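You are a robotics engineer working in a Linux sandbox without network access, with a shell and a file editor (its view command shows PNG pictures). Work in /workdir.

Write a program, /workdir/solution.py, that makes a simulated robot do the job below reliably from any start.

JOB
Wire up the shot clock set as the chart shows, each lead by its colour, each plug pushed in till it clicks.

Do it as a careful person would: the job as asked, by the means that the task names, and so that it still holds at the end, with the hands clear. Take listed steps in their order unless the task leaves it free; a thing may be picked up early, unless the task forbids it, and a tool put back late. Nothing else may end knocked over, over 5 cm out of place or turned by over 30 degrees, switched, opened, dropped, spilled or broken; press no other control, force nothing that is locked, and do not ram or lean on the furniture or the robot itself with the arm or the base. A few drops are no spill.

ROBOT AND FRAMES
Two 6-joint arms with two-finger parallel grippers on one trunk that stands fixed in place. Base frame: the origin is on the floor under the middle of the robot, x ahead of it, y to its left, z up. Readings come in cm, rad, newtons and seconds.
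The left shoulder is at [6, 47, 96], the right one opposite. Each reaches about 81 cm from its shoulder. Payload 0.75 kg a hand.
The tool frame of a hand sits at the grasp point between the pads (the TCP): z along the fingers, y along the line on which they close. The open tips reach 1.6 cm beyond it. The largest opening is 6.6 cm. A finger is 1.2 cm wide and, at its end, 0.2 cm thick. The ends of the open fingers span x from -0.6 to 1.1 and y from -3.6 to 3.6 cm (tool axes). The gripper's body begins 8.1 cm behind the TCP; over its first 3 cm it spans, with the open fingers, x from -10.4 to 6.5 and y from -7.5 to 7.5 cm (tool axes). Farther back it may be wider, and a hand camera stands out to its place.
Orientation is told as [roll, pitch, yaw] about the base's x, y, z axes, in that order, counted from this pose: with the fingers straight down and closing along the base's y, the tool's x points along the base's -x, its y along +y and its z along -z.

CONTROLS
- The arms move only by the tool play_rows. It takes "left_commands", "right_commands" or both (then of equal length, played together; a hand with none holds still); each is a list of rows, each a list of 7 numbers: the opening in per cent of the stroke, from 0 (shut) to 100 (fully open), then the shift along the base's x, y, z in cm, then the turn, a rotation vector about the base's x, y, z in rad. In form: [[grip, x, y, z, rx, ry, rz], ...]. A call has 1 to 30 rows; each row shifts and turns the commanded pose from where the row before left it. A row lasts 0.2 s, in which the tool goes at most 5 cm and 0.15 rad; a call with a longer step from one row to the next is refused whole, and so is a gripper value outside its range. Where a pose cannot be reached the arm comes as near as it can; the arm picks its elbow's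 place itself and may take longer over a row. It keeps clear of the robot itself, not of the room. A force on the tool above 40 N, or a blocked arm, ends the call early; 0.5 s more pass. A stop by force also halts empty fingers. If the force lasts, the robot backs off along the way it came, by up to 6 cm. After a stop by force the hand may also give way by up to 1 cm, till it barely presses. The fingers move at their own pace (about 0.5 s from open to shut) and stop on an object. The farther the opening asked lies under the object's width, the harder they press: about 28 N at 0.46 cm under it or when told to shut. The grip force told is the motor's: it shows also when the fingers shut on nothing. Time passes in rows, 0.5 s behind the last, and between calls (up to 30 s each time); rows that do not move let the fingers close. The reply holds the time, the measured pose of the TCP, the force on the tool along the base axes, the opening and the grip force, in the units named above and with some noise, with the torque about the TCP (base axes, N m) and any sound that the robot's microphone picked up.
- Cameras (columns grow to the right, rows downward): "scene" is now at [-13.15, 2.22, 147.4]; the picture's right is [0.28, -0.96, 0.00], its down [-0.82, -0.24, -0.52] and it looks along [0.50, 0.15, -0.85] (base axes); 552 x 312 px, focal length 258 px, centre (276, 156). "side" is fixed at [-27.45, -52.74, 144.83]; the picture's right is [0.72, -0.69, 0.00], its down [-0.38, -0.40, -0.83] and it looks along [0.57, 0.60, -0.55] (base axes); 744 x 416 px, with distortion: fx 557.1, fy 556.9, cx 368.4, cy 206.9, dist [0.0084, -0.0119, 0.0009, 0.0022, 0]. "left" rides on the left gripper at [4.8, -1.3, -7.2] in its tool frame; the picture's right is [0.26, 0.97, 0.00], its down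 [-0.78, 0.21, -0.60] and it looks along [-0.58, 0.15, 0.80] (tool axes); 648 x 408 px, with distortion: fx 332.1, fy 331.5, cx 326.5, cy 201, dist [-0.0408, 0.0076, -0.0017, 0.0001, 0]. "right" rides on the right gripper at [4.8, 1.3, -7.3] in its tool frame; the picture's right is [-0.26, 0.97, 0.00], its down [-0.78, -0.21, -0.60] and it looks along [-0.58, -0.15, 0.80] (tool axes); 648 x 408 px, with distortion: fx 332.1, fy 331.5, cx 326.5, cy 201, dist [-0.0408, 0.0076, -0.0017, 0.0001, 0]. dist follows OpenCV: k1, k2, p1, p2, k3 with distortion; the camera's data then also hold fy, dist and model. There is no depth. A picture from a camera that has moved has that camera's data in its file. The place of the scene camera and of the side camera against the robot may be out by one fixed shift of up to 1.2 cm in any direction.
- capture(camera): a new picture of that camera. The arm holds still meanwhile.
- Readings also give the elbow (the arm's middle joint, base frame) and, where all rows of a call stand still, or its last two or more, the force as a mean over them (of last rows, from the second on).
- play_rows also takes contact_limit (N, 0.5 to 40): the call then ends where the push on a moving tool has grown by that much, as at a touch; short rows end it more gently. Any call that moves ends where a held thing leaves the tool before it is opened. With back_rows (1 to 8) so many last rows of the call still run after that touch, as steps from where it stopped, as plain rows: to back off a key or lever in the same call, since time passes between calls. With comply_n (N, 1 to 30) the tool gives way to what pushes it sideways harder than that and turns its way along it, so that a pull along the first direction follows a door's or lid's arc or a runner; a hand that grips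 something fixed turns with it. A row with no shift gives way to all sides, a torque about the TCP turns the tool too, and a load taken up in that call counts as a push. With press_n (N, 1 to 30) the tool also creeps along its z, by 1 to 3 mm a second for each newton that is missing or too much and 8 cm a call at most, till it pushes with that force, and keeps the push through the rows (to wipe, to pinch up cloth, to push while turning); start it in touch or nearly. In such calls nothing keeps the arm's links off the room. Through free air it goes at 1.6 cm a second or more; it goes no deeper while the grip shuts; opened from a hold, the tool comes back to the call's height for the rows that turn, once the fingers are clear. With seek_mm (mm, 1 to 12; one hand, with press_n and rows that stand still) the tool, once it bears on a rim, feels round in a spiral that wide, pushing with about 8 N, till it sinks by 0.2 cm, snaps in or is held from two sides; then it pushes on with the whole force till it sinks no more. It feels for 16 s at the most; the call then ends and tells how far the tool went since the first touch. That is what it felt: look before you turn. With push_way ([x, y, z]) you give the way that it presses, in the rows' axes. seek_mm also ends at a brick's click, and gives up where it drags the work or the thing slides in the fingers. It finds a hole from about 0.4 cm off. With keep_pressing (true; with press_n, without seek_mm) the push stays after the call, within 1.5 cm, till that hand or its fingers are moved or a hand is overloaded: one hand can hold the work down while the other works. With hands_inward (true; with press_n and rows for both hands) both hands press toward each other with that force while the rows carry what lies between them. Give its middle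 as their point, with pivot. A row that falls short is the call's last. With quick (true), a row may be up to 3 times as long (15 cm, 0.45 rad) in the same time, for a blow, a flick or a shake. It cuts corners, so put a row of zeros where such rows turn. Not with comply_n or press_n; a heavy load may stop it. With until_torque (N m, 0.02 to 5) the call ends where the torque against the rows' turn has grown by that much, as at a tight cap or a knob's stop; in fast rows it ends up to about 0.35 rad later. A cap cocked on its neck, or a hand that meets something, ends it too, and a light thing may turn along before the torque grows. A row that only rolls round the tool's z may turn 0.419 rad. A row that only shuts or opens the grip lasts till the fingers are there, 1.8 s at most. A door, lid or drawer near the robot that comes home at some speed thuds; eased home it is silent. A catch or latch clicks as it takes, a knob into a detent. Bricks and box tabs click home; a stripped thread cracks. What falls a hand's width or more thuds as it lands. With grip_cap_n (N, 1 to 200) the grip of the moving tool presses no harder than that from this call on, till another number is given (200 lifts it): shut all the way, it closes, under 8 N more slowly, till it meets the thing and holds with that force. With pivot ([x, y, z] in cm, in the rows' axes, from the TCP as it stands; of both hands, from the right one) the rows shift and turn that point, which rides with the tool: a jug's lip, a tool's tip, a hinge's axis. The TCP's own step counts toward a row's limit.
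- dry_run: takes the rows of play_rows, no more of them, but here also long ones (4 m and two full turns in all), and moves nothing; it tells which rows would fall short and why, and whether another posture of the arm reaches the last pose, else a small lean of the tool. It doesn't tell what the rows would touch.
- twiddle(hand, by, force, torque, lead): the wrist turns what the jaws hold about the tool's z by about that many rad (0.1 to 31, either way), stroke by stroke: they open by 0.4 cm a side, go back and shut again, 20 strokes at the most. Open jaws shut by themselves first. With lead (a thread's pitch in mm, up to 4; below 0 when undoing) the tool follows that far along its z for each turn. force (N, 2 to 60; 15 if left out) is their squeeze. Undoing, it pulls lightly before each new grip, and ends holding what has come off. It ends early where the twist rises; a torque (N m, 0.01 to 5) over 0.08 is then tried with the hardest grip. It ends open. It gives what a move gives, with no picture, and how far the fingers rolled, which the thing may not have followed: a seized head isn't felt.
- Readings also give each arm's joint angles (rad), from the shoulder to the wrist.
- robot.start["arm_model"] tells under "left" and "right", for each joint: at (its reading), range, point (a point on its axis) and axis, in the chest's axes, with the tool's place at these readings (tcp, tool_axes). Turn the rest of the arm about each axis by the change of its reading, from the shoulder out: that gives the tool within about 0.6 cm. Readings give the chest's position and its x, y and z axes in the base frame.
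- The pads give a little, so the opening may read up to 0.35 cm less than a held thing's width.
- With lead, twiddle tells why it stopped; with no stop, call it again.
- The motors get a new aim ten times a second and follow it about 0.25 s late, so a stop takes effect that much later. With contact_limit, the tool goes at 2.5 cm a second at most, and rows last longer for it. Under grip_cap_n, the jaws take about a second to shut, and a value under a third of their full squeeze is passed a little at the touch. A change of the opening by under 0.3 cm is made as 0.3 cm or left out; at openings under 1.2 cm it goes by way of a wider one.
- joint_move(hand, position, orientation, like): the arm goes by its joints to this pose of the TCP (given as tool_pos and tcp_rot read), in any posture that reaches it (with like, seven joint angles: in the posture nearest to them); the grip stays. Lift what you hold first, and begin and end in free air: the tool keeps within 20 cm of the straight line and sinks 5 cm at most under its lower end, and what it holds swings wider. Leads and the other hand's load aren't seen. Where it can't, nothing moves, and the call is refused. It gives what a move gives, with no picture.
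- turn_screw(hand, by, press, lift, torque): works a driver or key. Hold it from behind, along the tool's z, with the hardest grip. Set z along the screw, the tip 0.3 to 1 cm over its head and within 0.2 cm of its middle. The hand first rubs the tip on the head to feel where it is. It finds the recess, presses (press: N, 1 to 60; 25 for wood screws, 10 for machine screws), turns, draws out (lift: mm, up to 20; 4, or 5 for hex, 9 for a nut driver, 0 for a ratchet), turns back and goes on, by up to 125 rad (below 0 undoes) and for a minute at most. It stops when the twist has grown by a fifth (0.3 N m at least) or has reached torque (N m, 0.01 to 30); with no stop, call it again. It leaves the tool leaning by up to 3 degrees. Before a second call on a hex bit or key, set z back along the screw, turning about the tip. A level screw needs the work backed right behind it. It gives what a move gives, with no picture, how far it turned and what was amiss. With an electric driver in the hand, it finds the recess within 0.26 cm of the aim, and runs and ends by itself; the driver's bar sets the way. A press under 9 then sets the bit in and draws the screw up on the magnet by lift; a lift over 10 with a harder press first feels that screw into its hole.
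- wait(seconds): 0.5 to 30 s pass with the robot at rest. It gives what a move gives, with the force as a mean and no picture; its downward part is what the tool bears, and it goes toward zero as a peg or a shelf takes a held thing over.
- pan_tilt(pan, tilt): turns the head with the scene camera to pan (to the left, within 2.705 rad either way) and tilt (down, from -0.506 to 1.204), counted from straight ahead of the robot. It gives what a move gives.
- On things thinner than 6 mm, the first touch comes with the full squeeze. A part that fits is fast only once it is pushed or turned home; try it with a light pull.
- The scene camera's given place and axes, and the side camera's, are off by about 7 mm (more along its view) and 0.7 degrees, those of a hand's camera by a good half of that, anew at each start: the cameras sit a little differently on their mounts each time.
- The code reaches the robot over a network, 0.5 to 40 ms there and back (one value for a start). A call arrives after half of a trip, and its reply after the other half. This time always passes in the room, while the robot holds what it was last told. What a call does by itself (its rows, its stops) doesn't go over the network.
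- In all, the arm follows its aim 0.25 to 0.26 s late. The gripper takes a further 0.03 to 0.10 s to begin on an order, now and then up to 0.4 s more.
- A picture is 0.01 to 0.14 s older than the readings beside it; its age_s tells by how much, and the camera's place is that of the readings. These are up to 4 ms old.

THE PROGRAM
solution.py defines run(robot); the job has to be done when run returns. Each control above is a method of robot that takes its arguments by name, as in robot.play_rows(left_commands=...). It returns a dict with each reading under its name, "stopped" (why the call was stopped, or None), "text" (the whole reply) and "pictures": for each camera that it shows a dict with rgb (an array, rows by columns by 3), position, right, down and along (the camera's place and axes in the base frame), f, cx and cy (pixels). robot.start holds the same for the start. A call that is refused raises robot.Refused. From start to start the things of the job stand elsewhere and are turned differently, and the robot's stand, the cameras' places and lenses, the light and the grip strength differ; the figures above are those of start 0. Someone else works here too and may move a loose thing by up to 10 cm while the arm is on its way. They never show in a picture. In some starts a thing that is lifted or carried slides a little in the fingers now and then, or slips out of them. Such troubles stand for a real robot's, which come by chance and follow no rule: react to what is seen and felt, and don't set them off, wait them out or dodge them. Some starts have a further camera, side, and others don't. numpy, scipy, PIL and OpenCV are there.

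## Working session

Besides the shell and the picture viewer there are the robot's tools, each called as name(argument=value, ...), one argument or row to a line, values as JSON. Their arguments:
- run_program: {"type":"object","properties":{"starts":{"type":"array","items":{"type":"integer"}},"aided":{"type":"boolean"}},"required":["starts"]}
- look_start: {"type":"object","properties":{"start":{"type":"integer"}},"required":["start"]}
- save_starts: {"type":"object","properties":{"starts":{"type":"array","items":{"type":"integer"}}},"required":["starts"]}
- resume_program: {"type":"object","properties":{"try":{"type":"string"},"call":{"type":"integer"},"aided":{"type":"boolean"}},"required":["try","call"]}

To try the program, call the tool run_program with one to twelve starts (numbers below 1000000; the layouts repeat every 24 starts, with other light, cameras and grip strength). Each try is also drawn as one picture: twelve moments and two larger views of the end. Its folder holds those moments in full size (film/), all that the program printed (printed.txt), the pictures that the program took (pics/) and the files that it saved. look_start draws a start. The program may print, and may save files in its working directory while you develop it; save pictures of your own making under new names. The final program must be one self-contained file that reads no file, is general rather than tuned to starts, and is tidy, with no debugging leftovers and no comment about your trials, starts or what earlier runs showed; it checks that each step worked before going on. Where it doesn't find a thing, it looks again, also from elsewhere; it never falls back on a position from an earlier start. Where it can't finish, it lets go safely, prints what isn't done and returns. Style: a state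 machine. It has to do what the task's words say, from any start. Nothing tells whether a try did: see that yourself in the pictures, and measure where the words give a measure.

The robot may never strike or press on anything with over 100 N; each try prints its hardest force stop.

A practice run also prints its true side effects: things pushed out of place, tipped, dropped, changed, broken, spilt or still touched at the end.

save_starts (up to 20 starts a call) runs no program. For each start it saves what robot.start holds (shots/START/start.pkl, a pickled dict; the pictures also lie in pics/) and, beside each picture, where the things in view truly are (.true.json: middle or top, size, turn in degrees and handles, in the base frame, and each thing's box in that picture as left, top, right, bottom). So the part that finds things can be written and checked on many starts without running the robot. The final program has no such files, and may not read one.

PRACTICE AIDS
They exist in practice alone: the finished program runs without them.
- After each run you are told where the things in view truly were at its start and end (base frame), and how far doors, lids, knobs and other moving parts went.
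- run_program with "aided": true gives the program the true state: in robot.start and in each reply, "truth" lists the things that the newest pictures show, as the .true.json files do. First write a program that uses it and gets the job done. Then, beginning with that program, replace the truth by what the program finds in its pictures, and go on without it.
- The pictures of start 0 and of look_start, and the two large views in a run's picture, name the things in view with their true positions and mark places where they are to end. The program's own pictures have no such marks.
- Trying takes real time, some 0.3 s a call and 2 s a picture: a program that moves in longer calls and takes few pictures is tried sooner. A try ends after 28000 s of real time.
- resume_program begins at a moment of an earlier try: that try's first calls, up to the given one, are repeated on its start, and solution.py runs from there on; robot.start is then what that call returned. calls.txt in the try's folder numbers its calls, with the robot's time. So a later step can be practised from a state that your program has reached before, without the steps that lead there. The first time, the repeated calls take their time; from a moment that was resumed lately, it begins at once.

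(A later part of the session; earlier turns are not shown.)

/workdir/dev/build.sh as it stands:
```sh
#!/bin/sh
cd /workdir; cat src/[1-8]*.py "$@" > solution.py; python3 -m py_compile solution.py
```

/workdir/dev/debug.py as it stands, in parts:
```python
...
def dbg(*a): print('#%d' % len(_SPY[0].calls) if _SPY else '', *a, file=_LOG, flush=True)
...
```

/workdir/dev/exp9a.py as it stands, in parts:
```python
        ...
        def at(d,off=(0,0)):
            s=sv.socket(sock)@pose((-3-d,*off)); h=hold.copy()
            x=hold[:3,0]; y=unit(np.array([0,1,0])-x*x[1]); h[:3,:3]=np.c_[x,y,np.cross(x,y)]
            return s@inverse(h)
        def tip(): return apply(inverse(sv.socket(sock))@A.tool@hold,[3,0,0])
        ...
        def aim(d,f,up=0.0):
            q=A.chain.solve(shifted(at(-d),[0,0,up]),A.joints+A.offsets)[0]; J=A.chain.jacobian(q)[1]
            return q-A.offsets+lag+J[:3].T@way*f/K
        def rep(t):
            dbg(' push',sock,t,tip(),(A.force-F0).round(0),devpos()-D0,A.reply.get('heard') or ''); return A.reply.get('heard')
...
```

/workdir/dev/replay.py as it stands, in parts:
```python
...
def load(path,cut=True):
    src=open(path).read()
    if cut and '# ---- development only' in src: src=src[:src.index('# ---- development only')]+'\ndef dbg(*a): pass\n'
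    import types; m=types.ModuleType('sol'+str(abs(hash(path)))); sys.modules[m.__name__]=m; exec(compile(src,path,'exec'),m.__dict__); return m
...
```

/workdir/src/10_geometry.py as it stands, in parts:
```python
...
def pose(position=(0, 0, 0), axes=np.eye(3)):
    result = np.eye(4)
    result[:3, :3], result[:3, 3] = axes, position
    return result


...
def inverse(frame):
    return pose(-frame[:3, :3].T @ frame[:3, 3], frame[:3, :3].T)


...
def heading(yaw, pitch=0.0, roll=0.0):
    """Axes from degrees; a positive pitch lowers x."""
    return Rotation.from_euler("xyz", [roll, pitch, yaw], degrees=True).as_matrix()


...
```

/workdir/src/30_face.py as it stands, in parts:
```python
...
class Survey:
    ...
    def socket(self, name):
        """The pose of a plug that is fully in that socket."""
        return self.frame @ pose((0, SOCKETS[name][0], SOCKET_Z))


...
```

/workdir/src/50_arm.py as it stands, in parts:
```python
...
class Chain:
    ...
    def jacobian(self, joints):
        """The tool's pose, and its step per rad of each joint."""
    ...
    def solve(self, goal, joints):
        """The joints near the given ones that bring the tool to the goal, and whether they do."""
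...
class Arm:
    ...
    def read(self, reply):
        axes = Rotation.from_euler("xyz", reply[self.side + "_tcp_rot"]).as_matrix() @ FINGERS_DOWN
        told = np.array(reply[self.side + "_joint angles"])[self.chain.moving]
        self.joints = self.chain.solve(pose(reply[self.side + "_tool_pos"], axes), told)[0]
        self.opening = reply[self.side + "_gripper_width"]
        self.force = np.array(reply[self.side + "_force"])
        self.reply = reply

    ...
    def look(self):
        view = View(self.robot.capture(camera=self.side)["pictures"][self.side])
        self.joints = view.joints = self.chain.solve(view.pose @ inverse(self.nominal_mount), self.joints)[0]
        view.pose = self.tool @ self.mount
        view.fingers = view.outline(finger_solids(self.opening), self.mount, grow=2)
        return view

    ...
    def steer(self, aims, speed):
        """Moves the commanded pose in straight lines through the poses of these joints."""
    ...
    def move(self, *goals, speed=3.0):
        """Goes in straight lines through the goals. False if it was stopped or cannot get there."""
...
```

```bash
cd /workdir && tail -12 dev/exp9a.py && for r in 014_start5 014_start7 014_start9; do echo == $r; grep -E "push" runs/$r/log.txt | cut -c1-110 | grep -v dock | tail -32; done
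cat > dev/e1.py <<'E'

RESUME=('015_start1',95)
def trial(A,aim,tip,rep,refit,hold,way,sv,sock,at,lag,K,F0,**kw):
    def truedepth():
        T=A.reply['truth']; p=[t for t in T if t['name']=='blue plug' and t['centre'][2]>76]; h=[t for t in T if t['name']=='game horn']
        return (round(8-(h[0]['centre'][0]-p[0]['centre'][0]),1),p[0]['tilt'],h[0]['tilt'],h[0]['centre'][2]) if p and h else None
    def aim2(d,f,roll):
        m=sv.socket(sock); q=A.chain.solve(m@pose((0,0,0),heading(0,0,roll))@inverse(m)@at(-d),A.joints+A.offsets)[0]; J=A.chain.jacobian(q)[1]
        return q-A.offsets+lag+J[:3].T@way*f/K
    A.look(); d=tip()[0]
    A.steer([aim(d,6),aim(1.9,6)],1); rep(('in',truedepth()))
    A.steer([aim(2.1,12)],1); rep(('12',truedepth()))
    A.read(A.robot.wait(seconds=30)); rep(('wait',truedepth()))
    last=0
    for roll in (18,-18,18,-18,18,-18,0):
        d=min(tip()[0]+.1,3.1)
        A.steer([aim2(d,10,r) for r in np.linspace(last,roll,7)[1:]],1); last=roll
        if rep((roll,truedepth())): break
    A.look()
E
dev/build.sh dev/exp9a.py dev/e1.py dev/debug.py
```

```text
        for k in range(8):
            d=tip()[0]
            if d>.4: break
            A.steer([aim(min(d+.4,.7) if k<2 else d+.15,(0,1.5,4,6,8,8,8,8)[k],.04)],.6); rep('dock')
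        else: dbg('no dock')
        if A is R:
            A.steer([aim(tip()[0],15),aim(3.05,15)],4.9); rep(15)
        else: return trial(**locals())
        refit(A.look())
        A.steer([A.joints+A.bias],3); A.set_opening(3.0); obs(A); A.move(shifted(A.tool,[-3,0,4])); obs(A)
        A.move(shifted(A.tool,[-8,0,8]))
        A.move(pose((32,30 if A is L else -30,95),hand_axes(0,0)))
== 014_start5
#69  push arrow INPUT f 12.0 [ 1.26  0.16 -0.03] [-14.  -2.   2.] [0.3 0.  0. ] 
#70  push arrow INPUT f 13.5 [1.77 0.1  0.26] [-7.  2. -3.] [0.3 0.  0. ] 
#71  push arrow INPUT f 12.0 [2.08 0.07 0.22] [-16.  -1.   5.] [0.3 0.  0. ] 
#72  push arrow INPUT f 10.5 [2.12 0.1  0.12] [-17.  -1.   9.] [0.3 0.  0. ] 
#73  push arrow INPUT f 12.0 [2.15 0.13 0.08] [-20.  -1.   9.] [0.3 0.  0. ] 
#74  push arrow INPUT f 13.5 [2.21 0.14 0.01] [-25.  -4.  11.] [0.3 0.  0. ] 
#75  push arrow INPUT f 15.0 [ 2.99 -0.19  0.13] [-9. -0.  1.] [ 1.1 -0.2  1. ] 
#111  push horn INPUT f 0 [-0.02 -0.05 -0.  ] [-1.  2. -2.] [0. 0. 0.] 
#112  push horn INPUT f 0 [ 0.13 -0.11 -0.06] [-3.  2. -1.] [0. 0. 0.] 
#113  push horn INPUT f 0 [ 0.16 -0.12 -0.05] [-7.  3.  1.] [0. 0. 0.] 
#114  push horn INPUT f 1.5 [ 0.16 -0.12 -0.05] [-7.  2.  1.] [0. 0. 0.] 
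#115  push horn INPUT f 3.0 [ 0.4  -0.02  0.09] [-1. -1. -3.] [0. 0. 0.] 
#116  push horn INPUT f 3.0 [ 0.63 -0.02  0.09] [-2. -1. -2.] [0. 0. 0.] 
#117  push horn INPUT f 3.0 [ 0.81 -0.02  0.1 ] [-2.  0. -2.] [0. 0. 0.] 
#118  push horn INPUT f 3.0 [ 1.08 -0.02  0.07] [-4. -0. -1.] [0. 0. 0.] 
#119  push horn INPUT f 3.0 [ 1.23 -0.05  0.03] [-6.  1.  1.] [0. 0. 0.] 
#120  push horn INPUT f 3.0 [ 1.51 -0.03  0.03] [-3.  1.  0.] [0. 0. 0.] 
#121  push horn INPUT f 3.0 [ 1.74 -0.04  0.04] [-4.  1. -1.] [0. 0. 0.] 
#122  push horn INPUT f 3.0 [ 1.9  -0.05  0.03] [-7.  1.  2.] [0. 0. 0.] 
#123  push horn INPUT f 3.0 [ 1.99 -0.06 -0.07] [-12.   3.   5.] [0. 0. 0.] 
#124  push horn INPUT f 4.5 [ 2.04 -0.06 -0.09] [-12.   0.   8.] [0.1 0.  0. ] 
#125  push horn INPUT f 6.0 [ 2.05 -0.05 -0.08] [-14.   2.   5.] [0.1 0.  0. ] 
#126  push horn INPUT f 7.5 [ 2.09 -0.05 -0.08] [-14.   1.   4.] [0.1 0.  0. ] 
#127  push horn INPUT f 9.0 [ 2.14 -0.06 -0.06] [-11.  -2.   4.] [0.2 0.  0. ] 
#128  push horn INPUT f 10.5 [ 2.28 -0.04 -0.04] [-10.  -2.   2.] [0.3 0.  0. ] 
#129  push horn INPUT f 10.5 [ 2.31 -0.02 -0.02] [-13.  -0.   0.] [0.3 0.  0. ] 
#130  push horn INPUT f 12.0 [ 2.38 -0.04 -0.03] [-18.   2.   2.] [0.3 0.  0. ] 
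#131  push horn INPUT f 13.5 [ 2.6  -0.04 -0.01] [-15.   0.  -1.] [0.3 0.  0. ] 
#132  push horn INPUT f 13.5 [ 2.82 -0.03 -0.01] [-13.   0.  -1.] [0.3 0.  0. ] 
#133  push horn INPUT f 13.5 [ 2.98 -0.02  0.  ] [-15.  -0.  -1.] [0.3 0.  0. ] 
#134  push horn INPUT f 13.5 [ 3.24 -0.01 -0.01] [-14.   0.  -1.] [0.4 0.  0. ] 
#135  push horn INPUT f 13.5 [3.5  0.05 0.04] [-8. -1. -2.] [ 0.4  0.1 -1. ] snap
== 014_start7
#68  push arrow INPUT f 7.5 [2.03 0.02 0.05] [-9. -0.  3.] [0.1 0.  0. ] 
#69  push arrow INPUT f 7.5 [2.05 0.02 0.04] [-16.  -4.   4.] [0.1 0.  0. ] 
#70  push arrow INPUT f 9.0 [ 2.09 -0.01  0.03] [-17.  -3.   4.] [0.1 0.  0. ] 
#71  push arrow INPUT f 10.5 [ 2.12 -0.01  0.01] [-16.  -0.   4.] [0.1 0.  0. ] 
#72  push arrow INPUT f 12.0 [ 2.18 -0.01  0.  ] [-16.   0.   7.] [0.1 0.1 0. ] 
#73  push arrow INPUT f 13.5 [ 2.21 -0.01 -0.01] [-23.  -3.   8.] [0.1 0.1 0. ] 
#74  push arrow INPUT f 15.0 [2.32 0.02 0.01] [-26.  -4.   7.] [0.2 0.1 0. ] 
#75  push arrow INPUT f 15.0 [2.38 0.01 0.  ] [-24.  -5.   7.] [0.3 0.1 0. ] 
#76  push arrow INPUT f 16.5 [2.87 0.01 0.09] [-17.   1.   2.] [0.4 0.1 0. ] 
#77  push arrow INPUT f 15.0 [3.5  0.01 0.09] [-16.   0.   1.] [0.4 0.1 0. ] snap
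#113  push horn INPUT f 0 [-0.44 -0.01  0.01] [-1. -1.  1.] [0. 0. 0.] 
#114  push horn INPUT f 1.5 [-0.16  0.09  0.08] [-1.  1.  4.] [0. 0. 0.] 
#115  push horn INPUT f 1.5 [ 0.24 -0.08  0.1 ] [-1. -1.  4.] [0. 0. 0.] 
#116  push horn INPUT f 0 [ 0.57 -0.09  0.04] [-2.  0.  3.] [0. 0. 0.] 
#117  push horn INPUT f 0 [ 0.8  -0.09 -0.  ] [-2. -0.  4.] [0. 0. 0.] 
#118  push horn INPUT f 0 [ 0.93 -0.08 -0.02] [-4.  0.  4.] [0. 0. 0.] 
#119  push horn INPUT f 0 [ 0.97 -0.07 -0.03] [-5. -0.  8.] [0. 0. 0.] 
#120  push horn INPUT f 1.5 [ 1.   -0.09 -0.04] [-5.  1.  6.] [0. 0. 0.] 
#121  push horn INPUT f 3.0 [ 1.11 -0.07 -0.07] [-10.   1.   9.] [0. 0. 0.] 
#122  push horn INPUT f 3.0 [ 1.17 -0.08 -0.1 ] [-9. -0.  7.] [0. 0. 0.] 
#123  push horn INPUT f 4.5 [ 1.21 -0.09 -0.12] [-8. -1.  4.] [0. 0. 0.] 
#124  push horn INPUT f 6.0 [ 1.26 -0.09 -0.09] [-7. -1.  3.] [0. 0. 0.] 
#125  push horn INPUT f 7.5 [ 1.31 -0.1  -0.07] [-9. -0.  4.] [0.1 0.  0. ] 
#126  push horn INPUT f 9.0 [ 1.34 -0.08 -0.04] [-9. -1.  2.] [0.1 0.  0. ] 
#127  push horn INPUT f 10.5 [ 1.61 -0.08  0.12] [-6. -3. -0.] [0.1 0.  0. ] 
#128  push horn INPUT f 10.5 [ 1.85 -0.07  0.2 ] [-9. -2.  2.] [0.1 0.  0. ] 
#129  push horn INPUT f 10.5 [ 2.03 -0.05  0.15] [-16.  -1.   8.] [0.1 0.  0. ] 
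#130  push horn INPUT f 10.5 [ 2.11 -0.05  0.07] [-21.   1.  11.] [0.1 0.  0. ] 
#131  push horn INPUT f 12.0 [ 2.16 -0.06  0.04] [-21.   0.  12.] [0.1 0.  0. ] 
#132  push horn INPUT f 13.5 [ 2.25 -0.06 -0.01] [-23.   1.  16.] [0.2 0.  0. ] 
#133  push horn INPUT f 15.0 [ 2.38 -0.06  0.01] [-21.  -1.  10.] [0.4 0.  0. ] 
#134  push horn INPUT f 15.0 [3.11 0.31 0.17] [-7. -2.  2.] [ 1.1  0.3 -2. ] 
== 014_start9
#68  push arrow INPUT f 6.0 [ 1.86  0.05 -0.  ] [-15.   1.  13.] [0.1 0.  0. ] 
#69  push arrow INPUT f 7.5 [ 1.89  0.07 -0.02] [-15.   0.  11.] [0.1 0.  0. ] 
#70  push arrow INPUT f 9.0 [ 1.91  0.08 -0.03] [-15.   1.  13.] [0.1 0.  0. ] 
#71  push arrow INPUT f 10.5 [ 1.92  0.08 -0.02] [-17.   0.  12.] [0.2 0.  0. ] 
#72  push arrow INPUT f 12.0 [2.11 0.08 0.01] [-15.   3.   9.] [0.3 0.  0. ] 
#73  push arrow INPUT f 12.0 [2.13 0.09 0.01] [-16.   3.   6.] [0.3 0.  0. ] 
#74  push arrow INPUT f 13.5 [ 2.31  0.1  -0.02] [-19.  -1.   6.] [0.3 0.  0. ] 
#75  push arrow INPUT f 13.5 [ 2.41  0.05 -0.02] [-19.   0.  10.] [0.4 0.  0. ] 
#76  push arrow INPUT f 13.5 [ 2.43  0.06 -0.01] [-21.  -1.  11.] [0.4 0.  0. ] 
#77  push arrow INPUT f 15.0 [ 2.54  0.09 -0.03] [-21.  -1.   6.] [ 0.5  0.  -1. ] 
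#78  push arrow INPUT f 15.0 [ 3.63 -0.64  0.12] [-6.  3. -0.] [ 1.5 -0.5  2. ] 
#114  push horn INPUT f 0 [ 0.   -0.08 -0.06] [-0. -0. -1.] [0. 0. 0.] 
#115  push horn INPUT f 0 [0.28 0.02 0.03] [-1. -2. -2.] [0. 0. 0.] 
#116  push horn INPUT f 0 [ 0.57  0.07 -0.01] [-1. -1. -2.] [0. 0. 0.] 
#117  push horn INPUT f 0 [ 0.82  0.07 -0.02] [-2.  0. -2.] [0. 0. 0.] 
#118  push horn INPUT f 0 [ 1.03  0.08 -0.03] [-3. -0. -1.] [0. 0. 0.] 
#119  push horn INPUT f 0 [ 1.13  0.1  -0.05] [-7.  1.  2.] [0. 0. 0.] 
#120  push horn INPUT f 1.5 [ 1.17  0.09 -0.07] [-6. -0.  2.] [0. 0. 0.] 
#121  push horn INPUT f 3.0 [ 1.37  0.12 -0.04] [-5. -1.  2.] [0.1 0.  0. ] 
#122  push horn INPUT f 3.0 [ 1.49  0.09 -0.07] [-7.  0.  2.] [0.1 0.  0. ] 
#123  push horn INPUT f 3.0 [ 1.51  0.1  -0.07] [-8.  0. -2.] [0.1 0.  0. ] 
#124  push horn INPUT f 4.5 [ 1.59  0.1  -0.06] [-7. -0. -2.] [0.1 0.  0. ] 
#125  push horn INPUT f 6.0 [ 1.73  0.1  -0.03] [-6. -1. -1.] [0.1 0.  0. ] 
#126  push horn INPUT f 6.0 [ 1.85  0.12 -0.05] [-10.   0.  -2.] [0.1 0.  0. ] 
#127  push horn INPUT f 6.0 [ 1.9   0.12 -0.06] [-12.   1.  -2.] [0.1 0.  0. ] 
#128  push horn INPUT f 7.5 [ 1.95  0.12 -0.06] [-12.   1.   0.] [0.1 0.  0. ] 
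#129  push horn INPUT f 9.0 [ 1.97  0.13 -0.06] [-10.  -2.  -1.] [0.1 0.  0. ] 
#130  push horn INPUT f 10.5 [ 2.09  0.22 -0.04] [-12.  -0.  -1.] [ 0.2  0.  -1. ] 
#131  push horn INPUT f 10.5 [ 2.12  0.22 -0.03] [-14.   0.  -4.] [ 0.2  0.  -1. ] 
#132  push horn INPUT f 12.0 [ 2.12  0.24 -0.04] [-12.   0.  -2.] [ 0.2  0.  -1. ] 
#133  push horn INPUT f 13.5 [2.26 0.24 0.05] [-14.   1.  -4.] [ 0.4  0.  -1. ] 
#134  push horn INPUT f 13.5 [2.96 0.45 0.47] [-6. -1. -2.] [ 1.1  0.1 -2. ] 
```

resume_program(
  try="015_start1",
  call=95,
  aided=true,
)

```text
start 1: the program ran to its end; ended at 160 s after 12 calls; force stops 0; side effects: clock blue lead a is still touched; picture: runs/020_start1/film.png
truly, at the start (base frame, cm): blue lead middle [34.8, 27.3, 73.4]; blue plug middle [39.4, 43.6, 73.7], turned -48.0 degrees; blue plug middle [43.1, 42.1, 73.7], turned -115.0 degrees; red lead middle [36.9, 17.4, 73.5]; red plug middle [31.1, 33.0, 73.7], turned -167.0 degrees; red plug middle [34.8, 34.4, 74.2], turned 129.0 degrees; yellow lead middle [41.0, 16.2, 73.5]; yellow plug middle [40.5, 33.0, 73.7], turned 83.0 degrees; yellow plug middle [44.5, 32.8, 73.7], turned 101.0 degrees; white lead middle [36.9, -24.3, 74.3]; white plug middle [38.3, -9.1, 74.8], turned 8.0 degrees; hand switch middle [31.4, -10.1, 75.3], turned -82.0 degrees; game horn middle [57.1, 32.3, 79.8], turned -92.0 degrees; shot clock middle [56.5, 16.4, 80.8], turned -92.0 degrees; game console middle [55.8, -7.1, 77.3], turned -92.0 degrees; hand switch board middle [36.5, -21.5, 73.5], turned -82.0 degrees
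truly, at the end (base frame, cm): blue lead middle [37.7, 27.2, 74.1]; blue plug middle [52.7, 32.8, 78.0], turned 105.0 degrees; blue plug middle [43.1, 42.1, 73.7], turned -150.0 degrees; red lead middle [36.7, 17.1, 73.4]; red plug middle [29.5, 32.5, 73.7], turned -155.0 degrees; red plug middle [33.9, 33.8, 73.7], turned -67.0 degrees; yellow lead middle [40.9, 16.1, 73.5]; yellow plug middle [40.6, 32.9, 73.7], turned 173.0 degrees; yellow plug middle [44.5, 32.8, 73.7], turned 101.0 degrees; white lead middle [37.7, -27.5, 75.2]; white plug middle [49.9, -30.4, 77.6], turned -93.0 degrees; game horn middle [58.3, 32.5, 79.9], turned -93.0 degrees; shot clock middle [56.7, 16.4, 80.8], turned -92.0 degrees; hand switch board middle [36.5, -21.5, 73.5], turned -82.0 degrees; possession arrow middle [54.9, -30.6, 79.8], turned -92.0 degrees; hand switch middle [31.4, -10.1, 75.3], turned -82.0 degrees
```

```bash
cd /workdir && grep -E "push|HEARD|STOP" runs/020_start1/log.txt | tail -12 | cut -c1-170
```

```text
#94  push horn INPUT dock [-0.02  0.    0.05] [-1. -2.  1.] [0. 0. 0.] 
#95  push horn INPUT dock [ 0.48 -0.01  0.08] [-2. -2.  1.] [0. 0. 0.] 
#97  push horn INPUT ('in', (1.8, 89, 0, 79.8)) [ 1.83 -0.01  0.13] [-11.   0.   5.] [0. 0. 0.] 
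#98  push horn INPUT ('12', (1.9, 90, 0, 79.8)) [ 2.04 -0.    0.05] [-17.  -0.   7.] [0.1 0.  0. ] 
#99  push horn INPUT ('wait', (2.0, 90, 0, 79.8)) [2.38 0.06 0.16] [-7. -3.  0.] [0.4 0.1 0. ] 
#100  push horn INPUT (18, (2.0, 89, 0, 79.8)) [2.49 0.04 0.1 ] [-10.   2.   1.] [0.4 0.1 0. ] 
#101  push horn INPUT (-18, (2.2, 91, 0, 79.8)) [ 2.72  0.   -0.12] [-8. -2.  6.] [0.4 0.1 0. ] 
#102  push horn INPUT (18, (2.2, 89, 0, 79.8)) [ 2.85  0.07 -0.02] [-7.  2.  0.] [0.5 0.1 0. ] 
#103  push horn INPUT (-18, (2.4, 91, 0, 79.8)) [ 3.14  0.01 -0.16] [-6. -2.  3.] [0.5 0.1 0. ] 
#104  push horn INPUT (18, (2.4, 89, 0, 79.8)) [ 3.31  0.12 -0.06] [-2.  2. -4.] [ 0.6  0.1 -1. ] 
#105  push horn INPUT (-18, (2.5, 91, 0, 79.8)) [ 3.79  0.   -0.08] [ 8. -8. -6.] [1.  0.1 0. ] 
#106  push horn INPUT (0, (2.4, 87, 2, 79.9)) [3.82 0.26 0.39] [ 1. -0. -6.] [ 1.2  0.2 -1. ] 
```

```bash
cd /workdir && cat > dev/e1.py <<'E'

RESUME=('015_start1',95)
def trial(A,aim,tip,rep,refit,hold,way,sv,sock,at,lag,K,F0,**kw):
    dbg('id lag',np.degrees(lag),'bias',np.degrees(A.bias))
    A.move(at(4))
    def q_of(d,roll,q):
        m=sv.socket(sock); return A.chain.solve(m@pose((0,0,0),heading(0,0,roll))@inverse(m)@at(-d),q)[0]
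    q=A.joints+A.offsets; last=0
    for roll in (-8,-16,-24,-30,-27,-24,-16,-8,0,8,16,24,21,16,8,0,-8):
        qs=[]
        for r in np.linspace(last,roll,4)[1:]: q0=q; q=q_of(-4,r,q); qs.append(q-A.offsets+A.bias)
        A.steer(qs,1); last=roll
        dbg('id',roll,'q',np.degrees(q).round(0),'dq',np.degrees(q-q0).round(1),'lag',np.degrees(A.aim-A.joints),tip(),A.force.round(0))
E
dev/build.sh dev/exp9a.py dev/e1.py dev/debug.py
```

```text
(no output)
```

resume_program(
  try="015_start1",
  call=95,
  aided=true,
)

```text
start 1: the program ran to its end; ended at 137 s after 18 calls; force stops 0; side effects: clock blue lead a is still touched; picture: runs/021_start1/film.png
truly, at the start (base frame, cm): blue lead middle [34.8, 27.3, 73.4]; blue plug middle [39.4, 43.6, 73.7], turned -48.0 degrees; blue plug middle [43.1, 42.1, 73.7], turned -115.0 degrees; red lead middle [36.9, 17.4, 73.5]; red plug middle [31.1, 33.0, 73.7], turned -167.0 degrees; red plug middle [34.8, 34.4, 74.2], turned 129.0 degrees; yellow lead middle [41.0, 16.2, 73.5]; yellow plug middle [40.5, 33.0, 73.7], turned 83.0 degrees; yellow plug middle [44.5, 32.8, 73.7], turned 101.0 degrees; white lead middle [36.9, -24.3, 74.3]; white plug middle [38.3, -9.1, 74.8], turned 8.0 degrees; hand switch middle [31.4, -10.1, 75.3], turned -82.0 degrees; game horn middle [57.1, 32.3, 79.8], turned -92.0 degrees; shot clock middle [56.5, 16.4, 80.8], turned -92.0 degrees; game console middle [55.8, -7.1, 77.3], turned -92.0 degrees; hand switch board middle [36.5, -21.5, 73.5], turned -82.0 degrees
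truly, at the end (base frame, cm): blue lead middle [34.5, 26.2, 74.0]; blue plug middle [45.0, 32.0, 78.1], turned 94.0 degrees; blue plug middle [43.1, 42.1, 73.7], turned 159.0 degrees; red lead middle [36.3, 17.0, 73.4]; red plug middle [29.4, 32.4, 73.7], turned 23.0 degrees; red plug middle [31.0, 32.5, 73.8], turned 11.0 degrees; yellow lead middle [40.8, 16.2, 73.5]; yellow plug middle [40.6, 32.9, 73.7], turned 172.0 degrees; yellow plug middle [44.5, 32.8, 73.7], turned 101.0 degrees; white lead middle [37.7, -27.5, 75.3]; white plug middle [49.8, -30.5, 77.6], turned -92.0 degrees; game horn middle [57.1, 32.3, 79.8], turned -92.0 degrees; shot clock middle [56.5, 16.4, 80.8], turned -92.0 degrees; hand switch board middle [36.5, -21.5, 73.5], turned -82.0 degrees; possession arrow middle [54.8, -30.6, 79.8], turned -92.0 degrees; hand switch middle [31.4, -10.1, 75.3], turned -82.0 degrees
```

```bash
cd /workdir && grep -E " id |HEARD|STOP" runs/021_start1/log.txt | tail -22 | cut -c1-200
```

```text
#95 id lag [-0.24  0.5  -1.12  2.45  0.16 -2.55] bias [-0.23 -0.03 -0.29  0.27 -0.29 -0.2 ]
#97 id -8 q [  22.   19.  133. -139.    5.  160.] dq [ -1.6  -0.1   0.6 -27.1  -1.6  26.9] lag [-0.2  -0.59 -0.31  1.16 -0.36 -1.55] [-4.05  0.02 -0.31] [ 8. -5. -7.]
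#98 id -16 q [  18.   20.  135. -213.   10.  234.] dq [ -1.6   0.2   0.5 -13.9   2.6  13.7] lag [ -4.13   0.17   1.3  -62.15   5.62  60.96] [-4.09  0.09 -0.2 ] [ 4. -4. -6.]
#99 id -24 q [  13.   21.  136. -230.   19.  250.] dq [-1.6  0.6  0.3 -3.7  3.2  3.4] lag [ -8.99   1.81   2.41 -82.3   15.13  79.4 ] [-4.05  0.12 -0.02] [ 2. -4. -7.]
#100 id -30 q [   9.   23.  137. -235.   27.  254.] dq [-1.2  0.6  0.1 -1.5  2.4  1.3] lag [-12.58   3.74   3.06 -86.81  23.63  82.06] [-4.18 -0.12  0.03] [-1. -3. -6.]
#101 id -27 q [  11.   22.  136. -233.   23.  252.] dq [ 0.6 -0.3 -0.1  0.9 -1.2 -0.7] lag [ -12.41    2.87    3.61 -137.31   17.96  133.45] [-4.19 -0.01  0.05] [ 2. -0. -2.]
#102 id -24 q [  13.   21.  136. -230.   19.  250.] dq [ 0.6 -0.2 -0.1  1.1 -1.2 -1. ] lag [ -12.21    2.04    4.44 -153.72   10.87  149.67] [-4.16  0.12  0.12] [ 0.  1. -3.]
#103 id -16 q [  18.   20.  135. -213.   10.  234.] dq [ 1.6 -0.3 -0.4  8.1 -3.  -7.9] lag [ -11.73    0.77    5.48 -145.71   -7.49  142.63] [-4.14 -0.07  0.85] [-6.  4.  1.]
#104 id -8 q [  22.   19.  133. -139.    5.  160.] dq [  1.6   0.   -0.6  34.8  -0.2 -34.7] lag [-11.29  -1.12   6.78 -74.75 -21.05  72.45] [-4.09 -0.51  1.18] [-7.  5.  3.]
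#105 id 0 q [ 27.  20. 131. -88.  12. 110.] dq [ 1.5  0.3 -0.8  8.7  2.8 -8.6] lag [-10.24  -2.91   7.74 -24.83 -22.64  23.59] [-4.04 -0.65  1.3 ] [-7.  6.  3.]
#106 id 8 q [ 31.  21. 129. -76.  21.  98.] dq [ 1.4  0.6 -0.9  2.7  3.  -2.7] lag [ -9.39  -4.64   8.83 -13.72 -22.57  13.37] [-4.   -0.82  1.43] [-6.  6.  4.]
#107 id 16 q [ 35.  24. 126. -71.  30.  92.] dq [ 1.2  0.9 -1.   1.3  3.  -1.5] lag [ -8.02  -5.94   9.22  -8.82 -21.4    9.78] [-4.   -0.74  1.36] [-5.  5.  4.]
#108 id 24 q [ 38.  27. 123. -69.  39.  89.] dq [ 1.1  1.1 -1.1  0.7  2.9 -1. ] lag [ -7.    -7.1    9.63  -6.04 -20.41   8.09] [-4.05 -0.84  1.27] [-6.  6.  5.]
#109 id 21 q [ 37.  26. 124. -70.  36.  90.] dq [-0.4 -0.4  0.4 -0.3 -1.1  0.4] lag [ -7.72  -8.3   10.41  -6.87 -21.4    9.23] [-4.04 -0.98  0.6 ] [ 7. -7. -8.]
#110 id 16 q [ 35.  24. 126. -71.  30.  92.] dq [-0.7 -0.6  0.7 -0.7 -1.8  0.8] lag [ -8.37  -7.57  10.29  -9.07 -22.06  10.58] [-4.   -0.95  0.63] [ 7. -7. -8.]
#111 id 8 q [ 31.  21. 129. -76.  21.  98.] dq [-1.3 -0.7  0.9 -2.  -3.   2.1] lag [ -9.52  -6.22   9.62 -13.56 -22.9   13.52] [-3.95 -0.87  0.65] [ 7. -7. -7.]
#112 id 0 q [ 27.  20. 131. -88.  12. 110.] dq [-1.5 -0.4  0.8 -5.4 -3.   5.4] lag [-10.59  -4.38   8.6  -24.53 -23.11  23.34] [-3.94 -0.85  0.67] [ 7. -7. -7.]
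#113 id -8 q [  22.   19.  133. -139.    5.  160.] dq [ -1.6  -0.1   0.6 -27.1  -1.6  26.9] lag [-11.42  -2.38   7.53 -75.38 -21.24  73.22] [-4.07 -0.64  0.51] [ 8. -6. -8.]
```

```bash
cd /workdir && cat > dev/e1.py <<'E'

RESUME=('015_start1',95)
def trial(A,aim,tip,rep,refit,hold,way,sv,sock,at,lag,K,F0,**kw):
    dbg('id lim',np.degrees(A.chain.limits).round(0).tolist(),A.chain.axes.round(2).tolist())
    A.move(at(4))
    def q_of(d,roll,q):
        m=sv.socket(sock); return A.chain.solve(m@pose((0,0,0),heading(0,0,roll))@inverse(m)@at(-d),q)[0]
    q=A.joints+A.offsets; last=0
    for roll in (5,10,15,20,25,30,28,25,20,15,10,5,7,10,15,30,5,30,5):
        qs=[]
        for r in np.linspace(last,roll,4)[1:]: q0=q; q=q_of(-4,r,q); qs.append(q-A.offsets+A.bias)
        A.steer(qs,1); last=roll
        dbg('id',roll,'q',np.degrees(q).round(0),'dq',np.degrees(q-q0).round(1),'lag',np.degrees(A.aim-A.joints),tip(),A.force.round(0))
E
dev/build.sh dev/exp9a.py dev/e1.py dev/debug.py
```

```text
(no output)
```

resume_program(
  try="015_start1",
  call=95,
)

```text
start 1: the program ran to its end; ended at 142 s after 20 calls; force stops 0; side effects: clock blue lead a is still touched; picture: runs/022_start1/film.png
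truly, at the start (base frame, cm): blue lead middle [34.8, 27.3, 73.4]; blue plug middle [39.4, 43.6, 73.7], turned -48.0 degrees; blue plug middle [43.1, 42.1, 73.7], turned -115.0 degrees; red lead middle [36.9, 17.4, 73.5]; red plug middle [31.1, 33.0, 73.7], turned -167.0 degrees; red plug middle [34.8, 34.4, 74.2], turned 129.0 degrees; yellow lead middle [41.0, 16.2, 73.5]; yellow plug middle [40.5, 33.0, 73.7], turned 83.0 degrees; yellow plug middle [44.5, 32.8, 73.7], turned 101.0 degrees; white lead middle [36.9, -24.3, 74.3]; white plug middle [38.3, -9.1, 74.8], turned 8.0 degrees; hand switch middle [31.4, -10.1, 75.3], turned -82.0 degrees; game horn middle [57.1, 32.3, 79.8], turned -92.0 degrees; shot clock middle [56.5, 16.4, 80.8], turned -92.0 degrees; game console middle [55.8, -7.1, 77.3], turned -92.0 degrees; hand switch board middle [36.5, -21.5, 73.5], turned -82.0 degrees
truly, at the end (base frame, cm): blue lead middle [34.5, 26.3, 73.8]; blue plug middle [45.1, 32.7, 77.2], turned 50.0 degrees; blue plug middle [43.1, 42.1, 73.7], turned -151.0 degrees; red lead middle [36.3, 17.0, 73.4]; red plug middle [29.5, 32.4, 73.7], turned 23.0 degrees; red plug middle [31.1, 32.6, 73.8], turned 26.0 degrees; yellow lead middle [40.8, 16.2, 73.5]; yellow plug middle [40.6, 32.9, 73.7], turned 172.0 degrees; yellow plug middle [44.5, 32.8, 73.7], turned 101.0 degrees; white lead middle [37.7, -27.5, 75.2]; white plug middle [49.8, -30.5, 77.6], turned -92.0 degrees; game horn middle [57.1, 32.3, 79.8], turned -92.0 degrees; shot clock middle [56.5, 16.4, 80.8], turned -92.0 degrees; hand switch board middle [36.5, -21.5, 73.5], turned -82.0 degrees; possession arrow middle [54.8, -30.6, 79.8], turned -92.0 degrees; hand switch middle [31.4, -10.1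, 75.3], turned -82.0 degrees
```

```bash
cd /workdir && grep -E " id |HEARD|STOP" runs/022_start1/log.txt | tail -22 | cut -c1-250
```

```text
#95 id lim [[-175.0, 175.0], [-104.0, 70.0], [2.0, 178.0], [-175.0, 175.0], [-105.0, 126.0], [-175.0, 175.0]] [[0.0, 0.0, -1.0], [0.35, 0.94, 0.0], [0.35, 0.94, 0.0], [-0.93, 0.35, 0.09], [0.35, 0.94, 0.0], [0.01, -0.01, 1.0]]
#97 id 5 q [ 30.  21. 130. -79.  18. 101.] dq [ 0.9  0.3 -0.5  2.2  1.9 -2.3] lag [ 0.09  0.66 -0.97  0.94  0.19 -0.98] [-4.09  0.1   0.28] [-5.  4.  5.]
#98 id 10 q [ 32.  22. 128. -75.  24.  96.] dq [ 0.8  0.4 -0.6  1.3  1.9 -1.3] lag [ 0.31  0.81 -1.33  1.52  0.58 -0.99] [-4.15  0.17  0.26] [-6.  5.  3.]
#99 id 15 q [ 35.  23. 126. -72.  29.  93.] dq [ 0.8  0.5 -0.6  0.8  1.9 -0.9] lag [ 0.13  0.73 -1.16  1.17  0.43 -0.91] [-4.09  0.08  0.26] [-7.  4.  3.]
#100 id 20 q [ 37.  25. 124. -70.  35.  91.] dq [ 0.7  0.6 -0.7  0.6  1.8 -0.7] lag [ 0.12  0.78 -1.05  0.64  0.51 -0.43] [-4.07  0.01  0.27] [-6.  4.  4.]
#101 id 25 q [ 39.  27. 122. -69.  40.  89.] dq [ 0.7  0.7 -0.7  0.4  1.8 -0.6] lag [ 0.17  0.68 -1.13  0.96  0.53 -0.53] [-4.05  0.07  0.2 ] [-6.  6.  4.]
#102 id 30 q [ 41.  29. 120. -68.  45.  87.] dq [ 0.6  0.7 -0.7  0.3  1.7 -0.6] lag [ 0.19  0.61 -0.98  0.62  0.48 -0.44] [-4.02  0.1   0.16] [-6.  6.  4.]
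#103 id 28 q [ 40.  28. 121. -68.  43.  88.] dq [-0.2 -0.3  0.3 -0.1 -0.7  0.2] lag [-0.14 -0.22 -0.19  0.37 -0.11  0.34] [-3.92 -0.15 -0.09] [ 4. -4. -4.]
#104 id 25 q [ 39.  27. 122. -69.  40.  89.] dq [-0.4 -0.4  0.4 -0.2 -1.1  0.4] lag [-0.17 -0.51 -0.46  0.8   0.21 -0.13] [-4.07 -0.13 -0.38] [ 7. -7. -8.]
#105 id 20 q [ 37.  25. 124. -70.  35.  91.] dq [-0.7 -0.6  0.7 -0.5 -1.8  0.7] lag [-0.11 -0.6  -0.29  0.44  0.07 -0.15] [-4.06 -0.05 -0.4 ] [ 7. -6. -8.]
#106 id 15 q [ 35.  23. 126. -72.  29.  93.] dq [-0.8 -0.6  0.6 -0.7 -1.8  0.9] lag [-0.22 -0.66 -0.15  0.42 -0.   -0.09] [-4.02 -0.16 -0.37] [ 8. -6. -7.]
#107 id 10 q [ 32.  22. 128. -75.  24.  96.] dq [-0.8 -0.5  0.6 -1.1 -1.9  1.2] lag [-0.1  -0.55 -0.24  0.6  -0.2  -0.39] [-4.    0.02 -0.29] [ 8. -7. -7.]
#108 id 5 q [ 30.  21. 130. -79.  18. 101.] dq [-0.9 -0.4  0.6 -1.8 -1.9  1.9] lag [-0.03 -0.65 -0.22  0.83  0.04 -0.47] [-3.99 -0.04 -0.36] [ 7. -5. -6.]
#109 id 7 q [ 31.  21. 129. -77.  20.  99.] dq [ 0.3  0.2 -0.2  0.7  0.8 -0.7] lag [ 0.41 -0.23 -0.91  1.09  0.67 -0.88] [-4.24  0.23 -0.39] [-0.  1. -3.]
#110 id 10 q [ 32.  22. 128. -75.  24.  96.] dq [ 0.5  0.3 -0.4  0.7  1.1 -0.8] lag [ 0.18  0.52 -0.94  0.87  0.3  -0.8 ] [-4.07  0.13  0.18] [-7.  4.  2.]
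#111 id 15 q [ 35.  23. 126. -72.  29.  93.] dq [ 0.8  0.5 -0.6  0.8  1.9 -0.9] lag [ 0.18  0.58 -1.12  1.61  0.56 -1.37] [-4.03  0.05  0.21] [-6.  5.  4.]
#112 id 30 q [ 41.  29. 120. -68.  45.  87.] dq [ 1.9  2.2 -2.2  0.9  5.2 -1.7] lag [ 0.17  0.83 -1.19  0.39  0.68  0.05] [-4.13  0.06  0.15] [-6.  6.  4.]
#113 id 5 q [ 30.  21. 130. -79.  18. 101.] dq [-4.2 -2.2  2.9 -6.7 -9.4  7. ] lag [-0.11 -0.53 -0.45  1.63 -0.1  -1.3 ] [-4.04 -0.   -0.3 ] [ 8. -6. -7.]
#114 id 30 q [ 41.  29. 120. -68.  45.  87.] dq [ 3.2  3.5 -3.5  1.8  8.8 -3. ] lag [ 0.17  0.74 -1.25  0.91  0.62 -0.33] [-4.08  0.09  0.16] [-6.  5.  3.]
#115 id 5 q [ 30.  21. 130. -79.  18. 101.] dq [-4.2 -2.2  2.9 -6.7 -9.4  7. ] lag [-0.02 -0.59 -0.25  0.88  0.27 -0.6 ] [-4.   -0.11 -0.34] [ 8. -5. -6.]
```

```bash
cd /workdir && cat > dev/e1.py <<'E'

RESUME=('015_start1',95)
FF=9; ADV=.15; RANGE=(5,30)
def trial(A,aim,tip,rep,refit,hold,way,sv,sock,at,lag,K,F0,**kw):
    def truedepth():
        T=A.reply['truth']; p=[t for t in T if t['name'].endswith(' plug') and t['centre'][2]>76 and t['centre'][1]>20]; h=[t for t in T if t['name']=='game horn']
        return (round(8-(h[0]['centre'][0]-p[0]['centre'][0]),1),p[0]['tilt'],h[0]['tilt'],h[0]['centre'][2]) if p and h else None
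    FR=np.radians([.14,.62,.43,.2,.22,.2])
    def q_of(d,roll,q):
        m=sv.socket(sock); return A.chain.solve(m@pose((0,0,0),heading(0,0,roll))@inverse(m)@at(-d),q)[0]
    q=A.joints+A.offsets
    bias=lag-FR*np.sign(q_of(1,0,q)-q_of(0,0,q)); bias[[3,5]]=np.radians([.6,-.3]); bias[4]=np.radians(.25); bias[0]=0; dbg(' push bias',np.degrees(bias))
    A.look()
    def stroke(r0,r1,d0,d1,f):
        q=q_of(d0,r0,A.joints+A.offsets); aims=[]
        for s in np.linspace(0,1,6)[1:]:
            q0=q; q=q_of(d0+(d1-d0)*s,r0+(r1-r0)*s,q); J=A.chain.jacobian(q)[1]
            extra=-A.offsets+bias+FR*np.tanh((q-q0)/.001)+J[:3].T@way*f/K
            if not aims: aims.append(q0+extra)
            aims.append(q+extra)
        A.steer(aims,1)
    stroke(0,RANGE[0],tip()[0],1.2,3); rep(('in',truedepth()))
    stroke(RANGE[0],RANGE[1],tip()[0],1.95,4); rep(('in',truedepth()))
    for k in range(14):
        d=tip()[0]; r=RANGE[::-1] if k%2==0 else RANGE
        stroke(*r,d,d+ADV,FF)
        if rep((r[1],truedepth())): break
    A.look()
E
dev/build.sh dev/exp9a.py dev/e1.py dev/debug.py
```

```text
(no output)
```

resume_program(
  try="015_start1",
  call=95,
  aided=true,
)

```text
start 1: the program ran to its end; ended at 143 s after 17 calls; force stops 0; side effects: clock blue lead a is still touched; picture: runs/023_start1/film.png
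truly, at the start (base frame, cm): blue lead middle [34.8, 27.3, 73.4]; blue plug middle [39.4, 43.6, 73.7], turned -48.0 degrees; blue plug middle [43.1, 42.1, 73.7], turned -115.0 degrees; red lead middle [36.9, 17.4, 73.5]; red plug middle [31.1, 33.0, 73.7], turned -167.0 degrees; red plug middle [34.8, 34.4, 74.2], turned 129.0 degrees; yellow lead middle [41.0, 16.2, 73.5]; yellow plug middle [40.5, 33.0, 73.7], turned 83.0 degrees; yellow plug middle [44.5, 32.8, 73.7], turned 101.0 degrees; white lead middle [36.9, -24.3, 74.3]; white plug middle [38.3, -9.1, 74.8], turned 8.0 degrees; hand switch middle [31.4, -10.1, 75.3], turned -82.0 degrees; game horn middle [57.1, 32.3, 79.8], turned -92.0 degrees; shot clock middle [56.5, 16.4, 80.8], turned -92.0 degrees; game console middle [55.8, -7.1, 77.3], turned -92.0 degrees; hand switch board middle [36.5, -21.5, 73.5], turned -82.0 degrees
truly, at the end (base frame, cm): blue lead middle [37.4, 27.0, 74.0]; blue plug middle [52.4, 32.5, 77.6], turned 83.0 degrees; blue plug middle [43.1, 42.1, 73.7], turned -169.0 degrees; red lead middle [36.7, 17.1, 73.4]; red plug middle [29.5, 32.5, 73.7], turned -155.0 degrees; red plug middle [33.7, 33.7, 73.7], turned -68.0 degrees; yellow lead middle [40.9, 16.1, 73.5]; yellow plug middle [40.6, 32.9, 73.7], turned 173.0 degrees; yellow plug middle [44.5, 32.8, 73.7], turned 101.0 degrees; white lead middle [37.7, -27.5, 75.2]; white plug middle [49.8, -30.4, 77.6], turned -93.0 degrees; game horn middle [57.5, 32.3, 79.8], turned -92.0 degrees; shot clock middle [56.7, 16.4, 80.8], turned -92.0 degrees; hand switch board middle [36.5, -21.5, 73.5], turned -82.0 degrees; possession arrow middle [54.8, -30.6, 79.8], turned -92.0 degrees; hand switch middle [31.4, -10.1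, 75.3], turned -82.0 degrees
```

```bash
cd /workdir && grep -E " push |HEARD|STOP" runs/023_start1/log.txt | tail -18 | cut -c1-250
```

```text
#95  push horn INPUT dock [ 0.48 -0.01  0.08] [-2. -2.  1.] [0. 0. 0.] 
#95  push bias [ 0.   -0.12 -0.69  0.6   0.25 -0.3 ]
#97  push horn INPUT ('in', (1.1, 90, 0, 79.8)) [ 1.18 -0.02  0.05] [-8.  2.  3.] [0. 0. 0.] 
#98  push horn INPUT ('in', (1.8, 90, 0, 79.8)) [ 1.83 -0.03  0.05] [-10.   3.   2.] [0. 0. 0.] 
#99  push horn INPUT (5, (1.9, 91, 0, 79.8)) [ 2.   -0.01  0.04] [ 4. -9. -9.] [0.1 0.  0. ] 
#100  push horn INPUT (30, (2.0, 91, 0, 79.8)) [ 2.09 -0.05  0.03] [-10.   2.   1.] [0.1 0.  0. ] 
#101  push horn INPUT (5, (2.1, 91, 0, 79.8)) [ 2.18 -0.02  0.01] [ 3. -8. -7.] [0.1 0.  0. ] 
#102  push horn INPUT (30, (2.2, 90, 0, 79.8)) [ 2.29 -0.02  0.04] [-9.  2.  2.] [0.1 0.  0. ] 
#103  push horn INPUT (5, (2.3, 91, 0, 79.8)) [ 2.41 -0.    0.02] [ 4. -8. -8.] [0.1 0.  0. ] 
#104  push horn INPUT (30, (2.3, 91, 0, 79.8)) [ 2.49 -0.03  0.02] [-9.  2. -0.] [0.2 0.  0. ] 
#105  push horn INPUT (5, (2.4, 91, 0, 79.8)) [ 2.58 -0.01  0.  ] [ 3. -8. -8.] [0.2 0.  0. ] 
#106  push horn INPUT (30, (2.4, 90, 0, 79.8)) [ 2.74 -0.04  0.07] [-9.  1. -1.] [0.3 0.  0. ] 
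#107  push horn INPUT (5, (2.5, 90, 0, 79.8)) [ 2.86 -0.02  0.04] [ 6. -9. -8.] [0.3 0.  0. ] 
#108  push horn INPUT (30, (2.6, 90, 0, 79.8)) [ 2.96 -0.08  0.04] [-10.   2.   2.] [0.3 0.  0. ] 
#109  push horn INPUT (5, (2.8, 90, 0, 79.8)) [ 3.08 -0.01  0.04] [ 4. -8. -8.] [0.3 0.  0. ] 
#110  push horn INPUT (30, (2.8, 90, 0, 79.8)) [ 3.19 -0.06  0.06] [-10.   2.   2.] [0.3 0.  0. ] 
#111 HEARD snap
#111  push horn INPUT (5, (2.9, 90, 0, 79.8)) [ 3.27 -0.02  0.03] [  7.  -8. -12.] [0.4 0.  0. ] snap
```

```bash
cd /workdir && grep -n "hold" runs/009_start3/log.txt | cut -c1-90 | head -30; grep -n "hold" runs/015_start1/log.txt | cut -c1-90; python3 - <<'E'
import pickle,numpy as np
st,calls=pickle.load(open('runs/021_start1/calls.pkl','rb'))
for k in (97,98,101): print(k, calls[k-1][2]['text'][:420].replace('\n',' | '))
m=st['arm_model']['left']
for k in m: print(k,np.round(m[k],2).tolist())
print(st.keys())
E
```

```text
22:#41   hold [-1.23  0.01  1.93] [ 174.87  -30.61 -179.76] 0.4
23:#43   hold [-1.26  0.01  1.97] [ 177.08  -30.47 -179.78] 0.31
26:#47   hold [-1.32  0.01  2.  ] [179.32 -29.5  179.69] 0.68
31:#50   hold [-1.26  0.02  1.94] [179.88 -30.1  179.91] 0.64
36:#53   hold [-1.25  0.02  1.93] [ 179.8   -30.15 -179.97] 0.62
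43:#58   hold [-1.29  0.01  1.96] [ 179.73  -29.58 -179.94] 0.7
48:#63   hold [-1.3  -0.01  1.93] [ 179.91  -28.76 -179.29] 0.7
53:#68   hold [-1.34 -0.02  1.94] [-179.77  -27.89 -179.4 ] 0.7
58:#73   hold [-1.34 -0.02  1.94] [ 179.74  -28.   -179.32] 0.71
63:#78   hold [-1.33 -0.02  1.94] [ 179.85  -28.01 -179.35] 0.71
68:#83   hold [-1.33 -0.    1.94] [-179.95  -27.89 -179.94] 0.7
73:#88   hold [-1.27  0.17  1.9 ] [-177.3   -27.7   173.92] 0.57
78:#93   hold [-1.21  0.32  1.86] [-174.86  -26.91  167.27] 0.53
83:#98   hold [-1.22  0.44  2.02] [-175.56  -30.03  163.07] 0.45
88:#103   hold [-1.08  0.42  2.04] [-176.37  -33.48  163.23] 0.57
89:#104   hold [-1.04  0.43  1.99] [-175.83  -33.89  163.38] 0.55
100:#127   hold [-1.34  0.02  2.19] [-177.03  -29.9  -179.92] 0.8
101:#129   hold [-1.26 -0.01  2.08] [-178.52  -30.59 -179.91] 0.96
104:#133   hold [-1.3   0.01  2.09] [-176.24  -29.91  179.78] 0.76
109:#136   hold [-1.32  0.01  2.13] [-175.32  -29.8   179.93] 0.8
114:#139   hold [-1.36  0.02  2.18] [-176.21  -29.47  179.98] 0.8
121:#144   hold [-1.36  0.01  2.18] [-176.69  -29.37 -179.85] 0.91
126:#149   hold [-1.34  0.02  2.11] [-177.52  -29.05  179.87] 0.91
131:#154   hold [-1.38  0.02  2.11] [-177.09  -27.75  179.93] 0.87
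136:#159   hold [-1.38  0.03  2.07] [-177.87  -27.16  179.62] 0.8
141:#164   hold [-1.4   0.03  2.07] [-179.82  -26.63  179.77] 0.76
146:#169   hold [-1.33 -0.05  2.03] [-180.    -27.38 -177.78] 0.83
151:#174   hold [-1.3  -0.08  2.02] [ 179.74  -27.66 -176.87] 0.75
156:#179   hold [-1.25 -0.1   1.97] [-179.3   -28.29 -176.53] 0.8
161:#184   hold [-1.24 -0.09  2.  ] [-179.91  -28.78 -176.46] 0.76
3:#41   hold [-1.36  0.01  2.02] [ 169.79  -30.07 -179.91] 0.23
4:#43   hold [-1.37  0.    2.04] [ 168.86  -30.05 -179.74] 0.19
6:#47   hold [-1.42  0.01  2.04] [179.05 -28.98 179.72] 0.6
8:#50   hold [-1.44  0.    2.07] [179.93 -28.79 179.71] 0.66
10:#53   hold [-1.43 -0.01  2.06] [179.13 -28.8  179.95] 0.6
17:#59   hold [-1.38 -0.02  2.06] [-179.52  -29.58 -179.63] 0.57
21:#81   hold [-1.35 -0.01  2.16] [ 178.45  -30.59 -179.75] 0.05
22:#83   hold [-1.35 -0.01  2.16] [ 172.45  -30.39 -179.77] 0.1
24:#87   hold [-1.4   0.01  2.14] [-179.35  -29.48  179.95] 0.73
26:#90   hold [-1.37 -0.    2.11] [-179.74  -29.69 -179.92] 0.7
28:#93   hold [-1.38 -0.    2.11] [-179.32  -29.61 -179.98] 0.73
35:#100   hold [-1.37 -0.01  2.19] [-178.57  -29.79 -179.02] 0.73
97 time_s: 115.9 | left_tool_pos: [43.11, 33.65, 78.29] | left_tcp_rot: [-0.192, -0.506, 0.124] | left_force: [8.3, -4.6, -6.7] | left_torque: [0.03, -0.08, 0.09] | left_gripper_width: 1.34 | left_grip_force: 25.6 | left_joint angles: [0.375, 0.344, 0.0, 2.33, -2.416, 0.091, 2.848] | left_elbow: [20.6, 41.21, 122.2] | right_tool_pos: [32.13, -30.14, 95.4] | right_tcp_rot: [0.0, -0.003, -0.028] | right_force: [-5.6, -4.1, -2.2] | right_torque: 
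98 time_s: 117.2 | left_tool_pos: [43.08, 33.73, 78.46] | left_tcp_rot: [-0.215, -0.492, 0.141] | left_force: [4.3, -3.6, -6.3] | left_torque: [0.0, -0.19, 0.15] | left_gripper_width: 1.34 | left_grip_force: 25.8 | left_joint angles: [0.361, 0.337, 0.0, 2.33, -2.592, 0.068, 3.032] | left_elbow: [20.5, 41.49, 122.31] | right_tool_pos: [32.13, -30.14, 95.4] | right_tcp_rot: [0.0, -0.003, -0.028] | right_force: [-7.3, -3.0, -2.4] | right_torque: 
101 time_s: 121.2 | left_tool_pos: [43.03, 33.36, 78.84] | left_tcp_rot: [-0.181, -0.484, 0.138] | left_force: [2.3, -0.1, -2.4] | left_torque: [-0.19, 0.1, -0.18] | left_gripper_width: 1.34 | left_grip_force: 26.5 | left_joint angles: [0.391, 0.326, 0.0, 2.311, -1.621, 0.075, 2.086] | left_elbow: [20.12, 41.21, 122.51] | right_tool_pos: [32.13, -30.14, 95.4] | right_tcp_rot: [0.0, -0.003, -0.028] | right_force: [-6.6, -3.4, -3.9] | right_torqu
at [0.36, -0.14, 0.0, 1.8, -0.0, 1.49, 0.35]
range [[-3.05, 3.05], [-1.82, 1.22], [0.0, 0.0], [0.03, 3.11], [-3.05, 3.05], [-1.83, 2.2], [-3.05, 3.05]]
point [[6.0, 47.0, -4.81], [6.0, 47.0, 0.0], [6.0, 47.0, 0.0], [7.74, 46.35, 30.53], [26.41, 39.43, 28.66], [35.74, 35.97, 27.73], [35.6, 36.03, 17.26]]
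axis [[0.0, 0.0, -1.0], [0.35, 0.94, 0.0], [0.0, 0.0, 0.0], [0.35, 0.94, 0.0], [-0.93, 0.35, 0.09], [0.35, 0.94, 0.0], [0.01, -0.01, 1.0]]Traceback (most recent call last):
  File "<stdin>", line 5, in <module>
    return _wrapfunc(a, 'round', decimals=decimals, out=out)
    return _wrapit(obj, method, *args, **kwds)
    result = getattr(arr, method)(*args, **kwds)
numpy._core._exceptions._UFuncOutputCastingError: Cannot cast ufunc 'multiply' output from dtype('float64') to dtype('bool') with casting rule 'same_kind'
```

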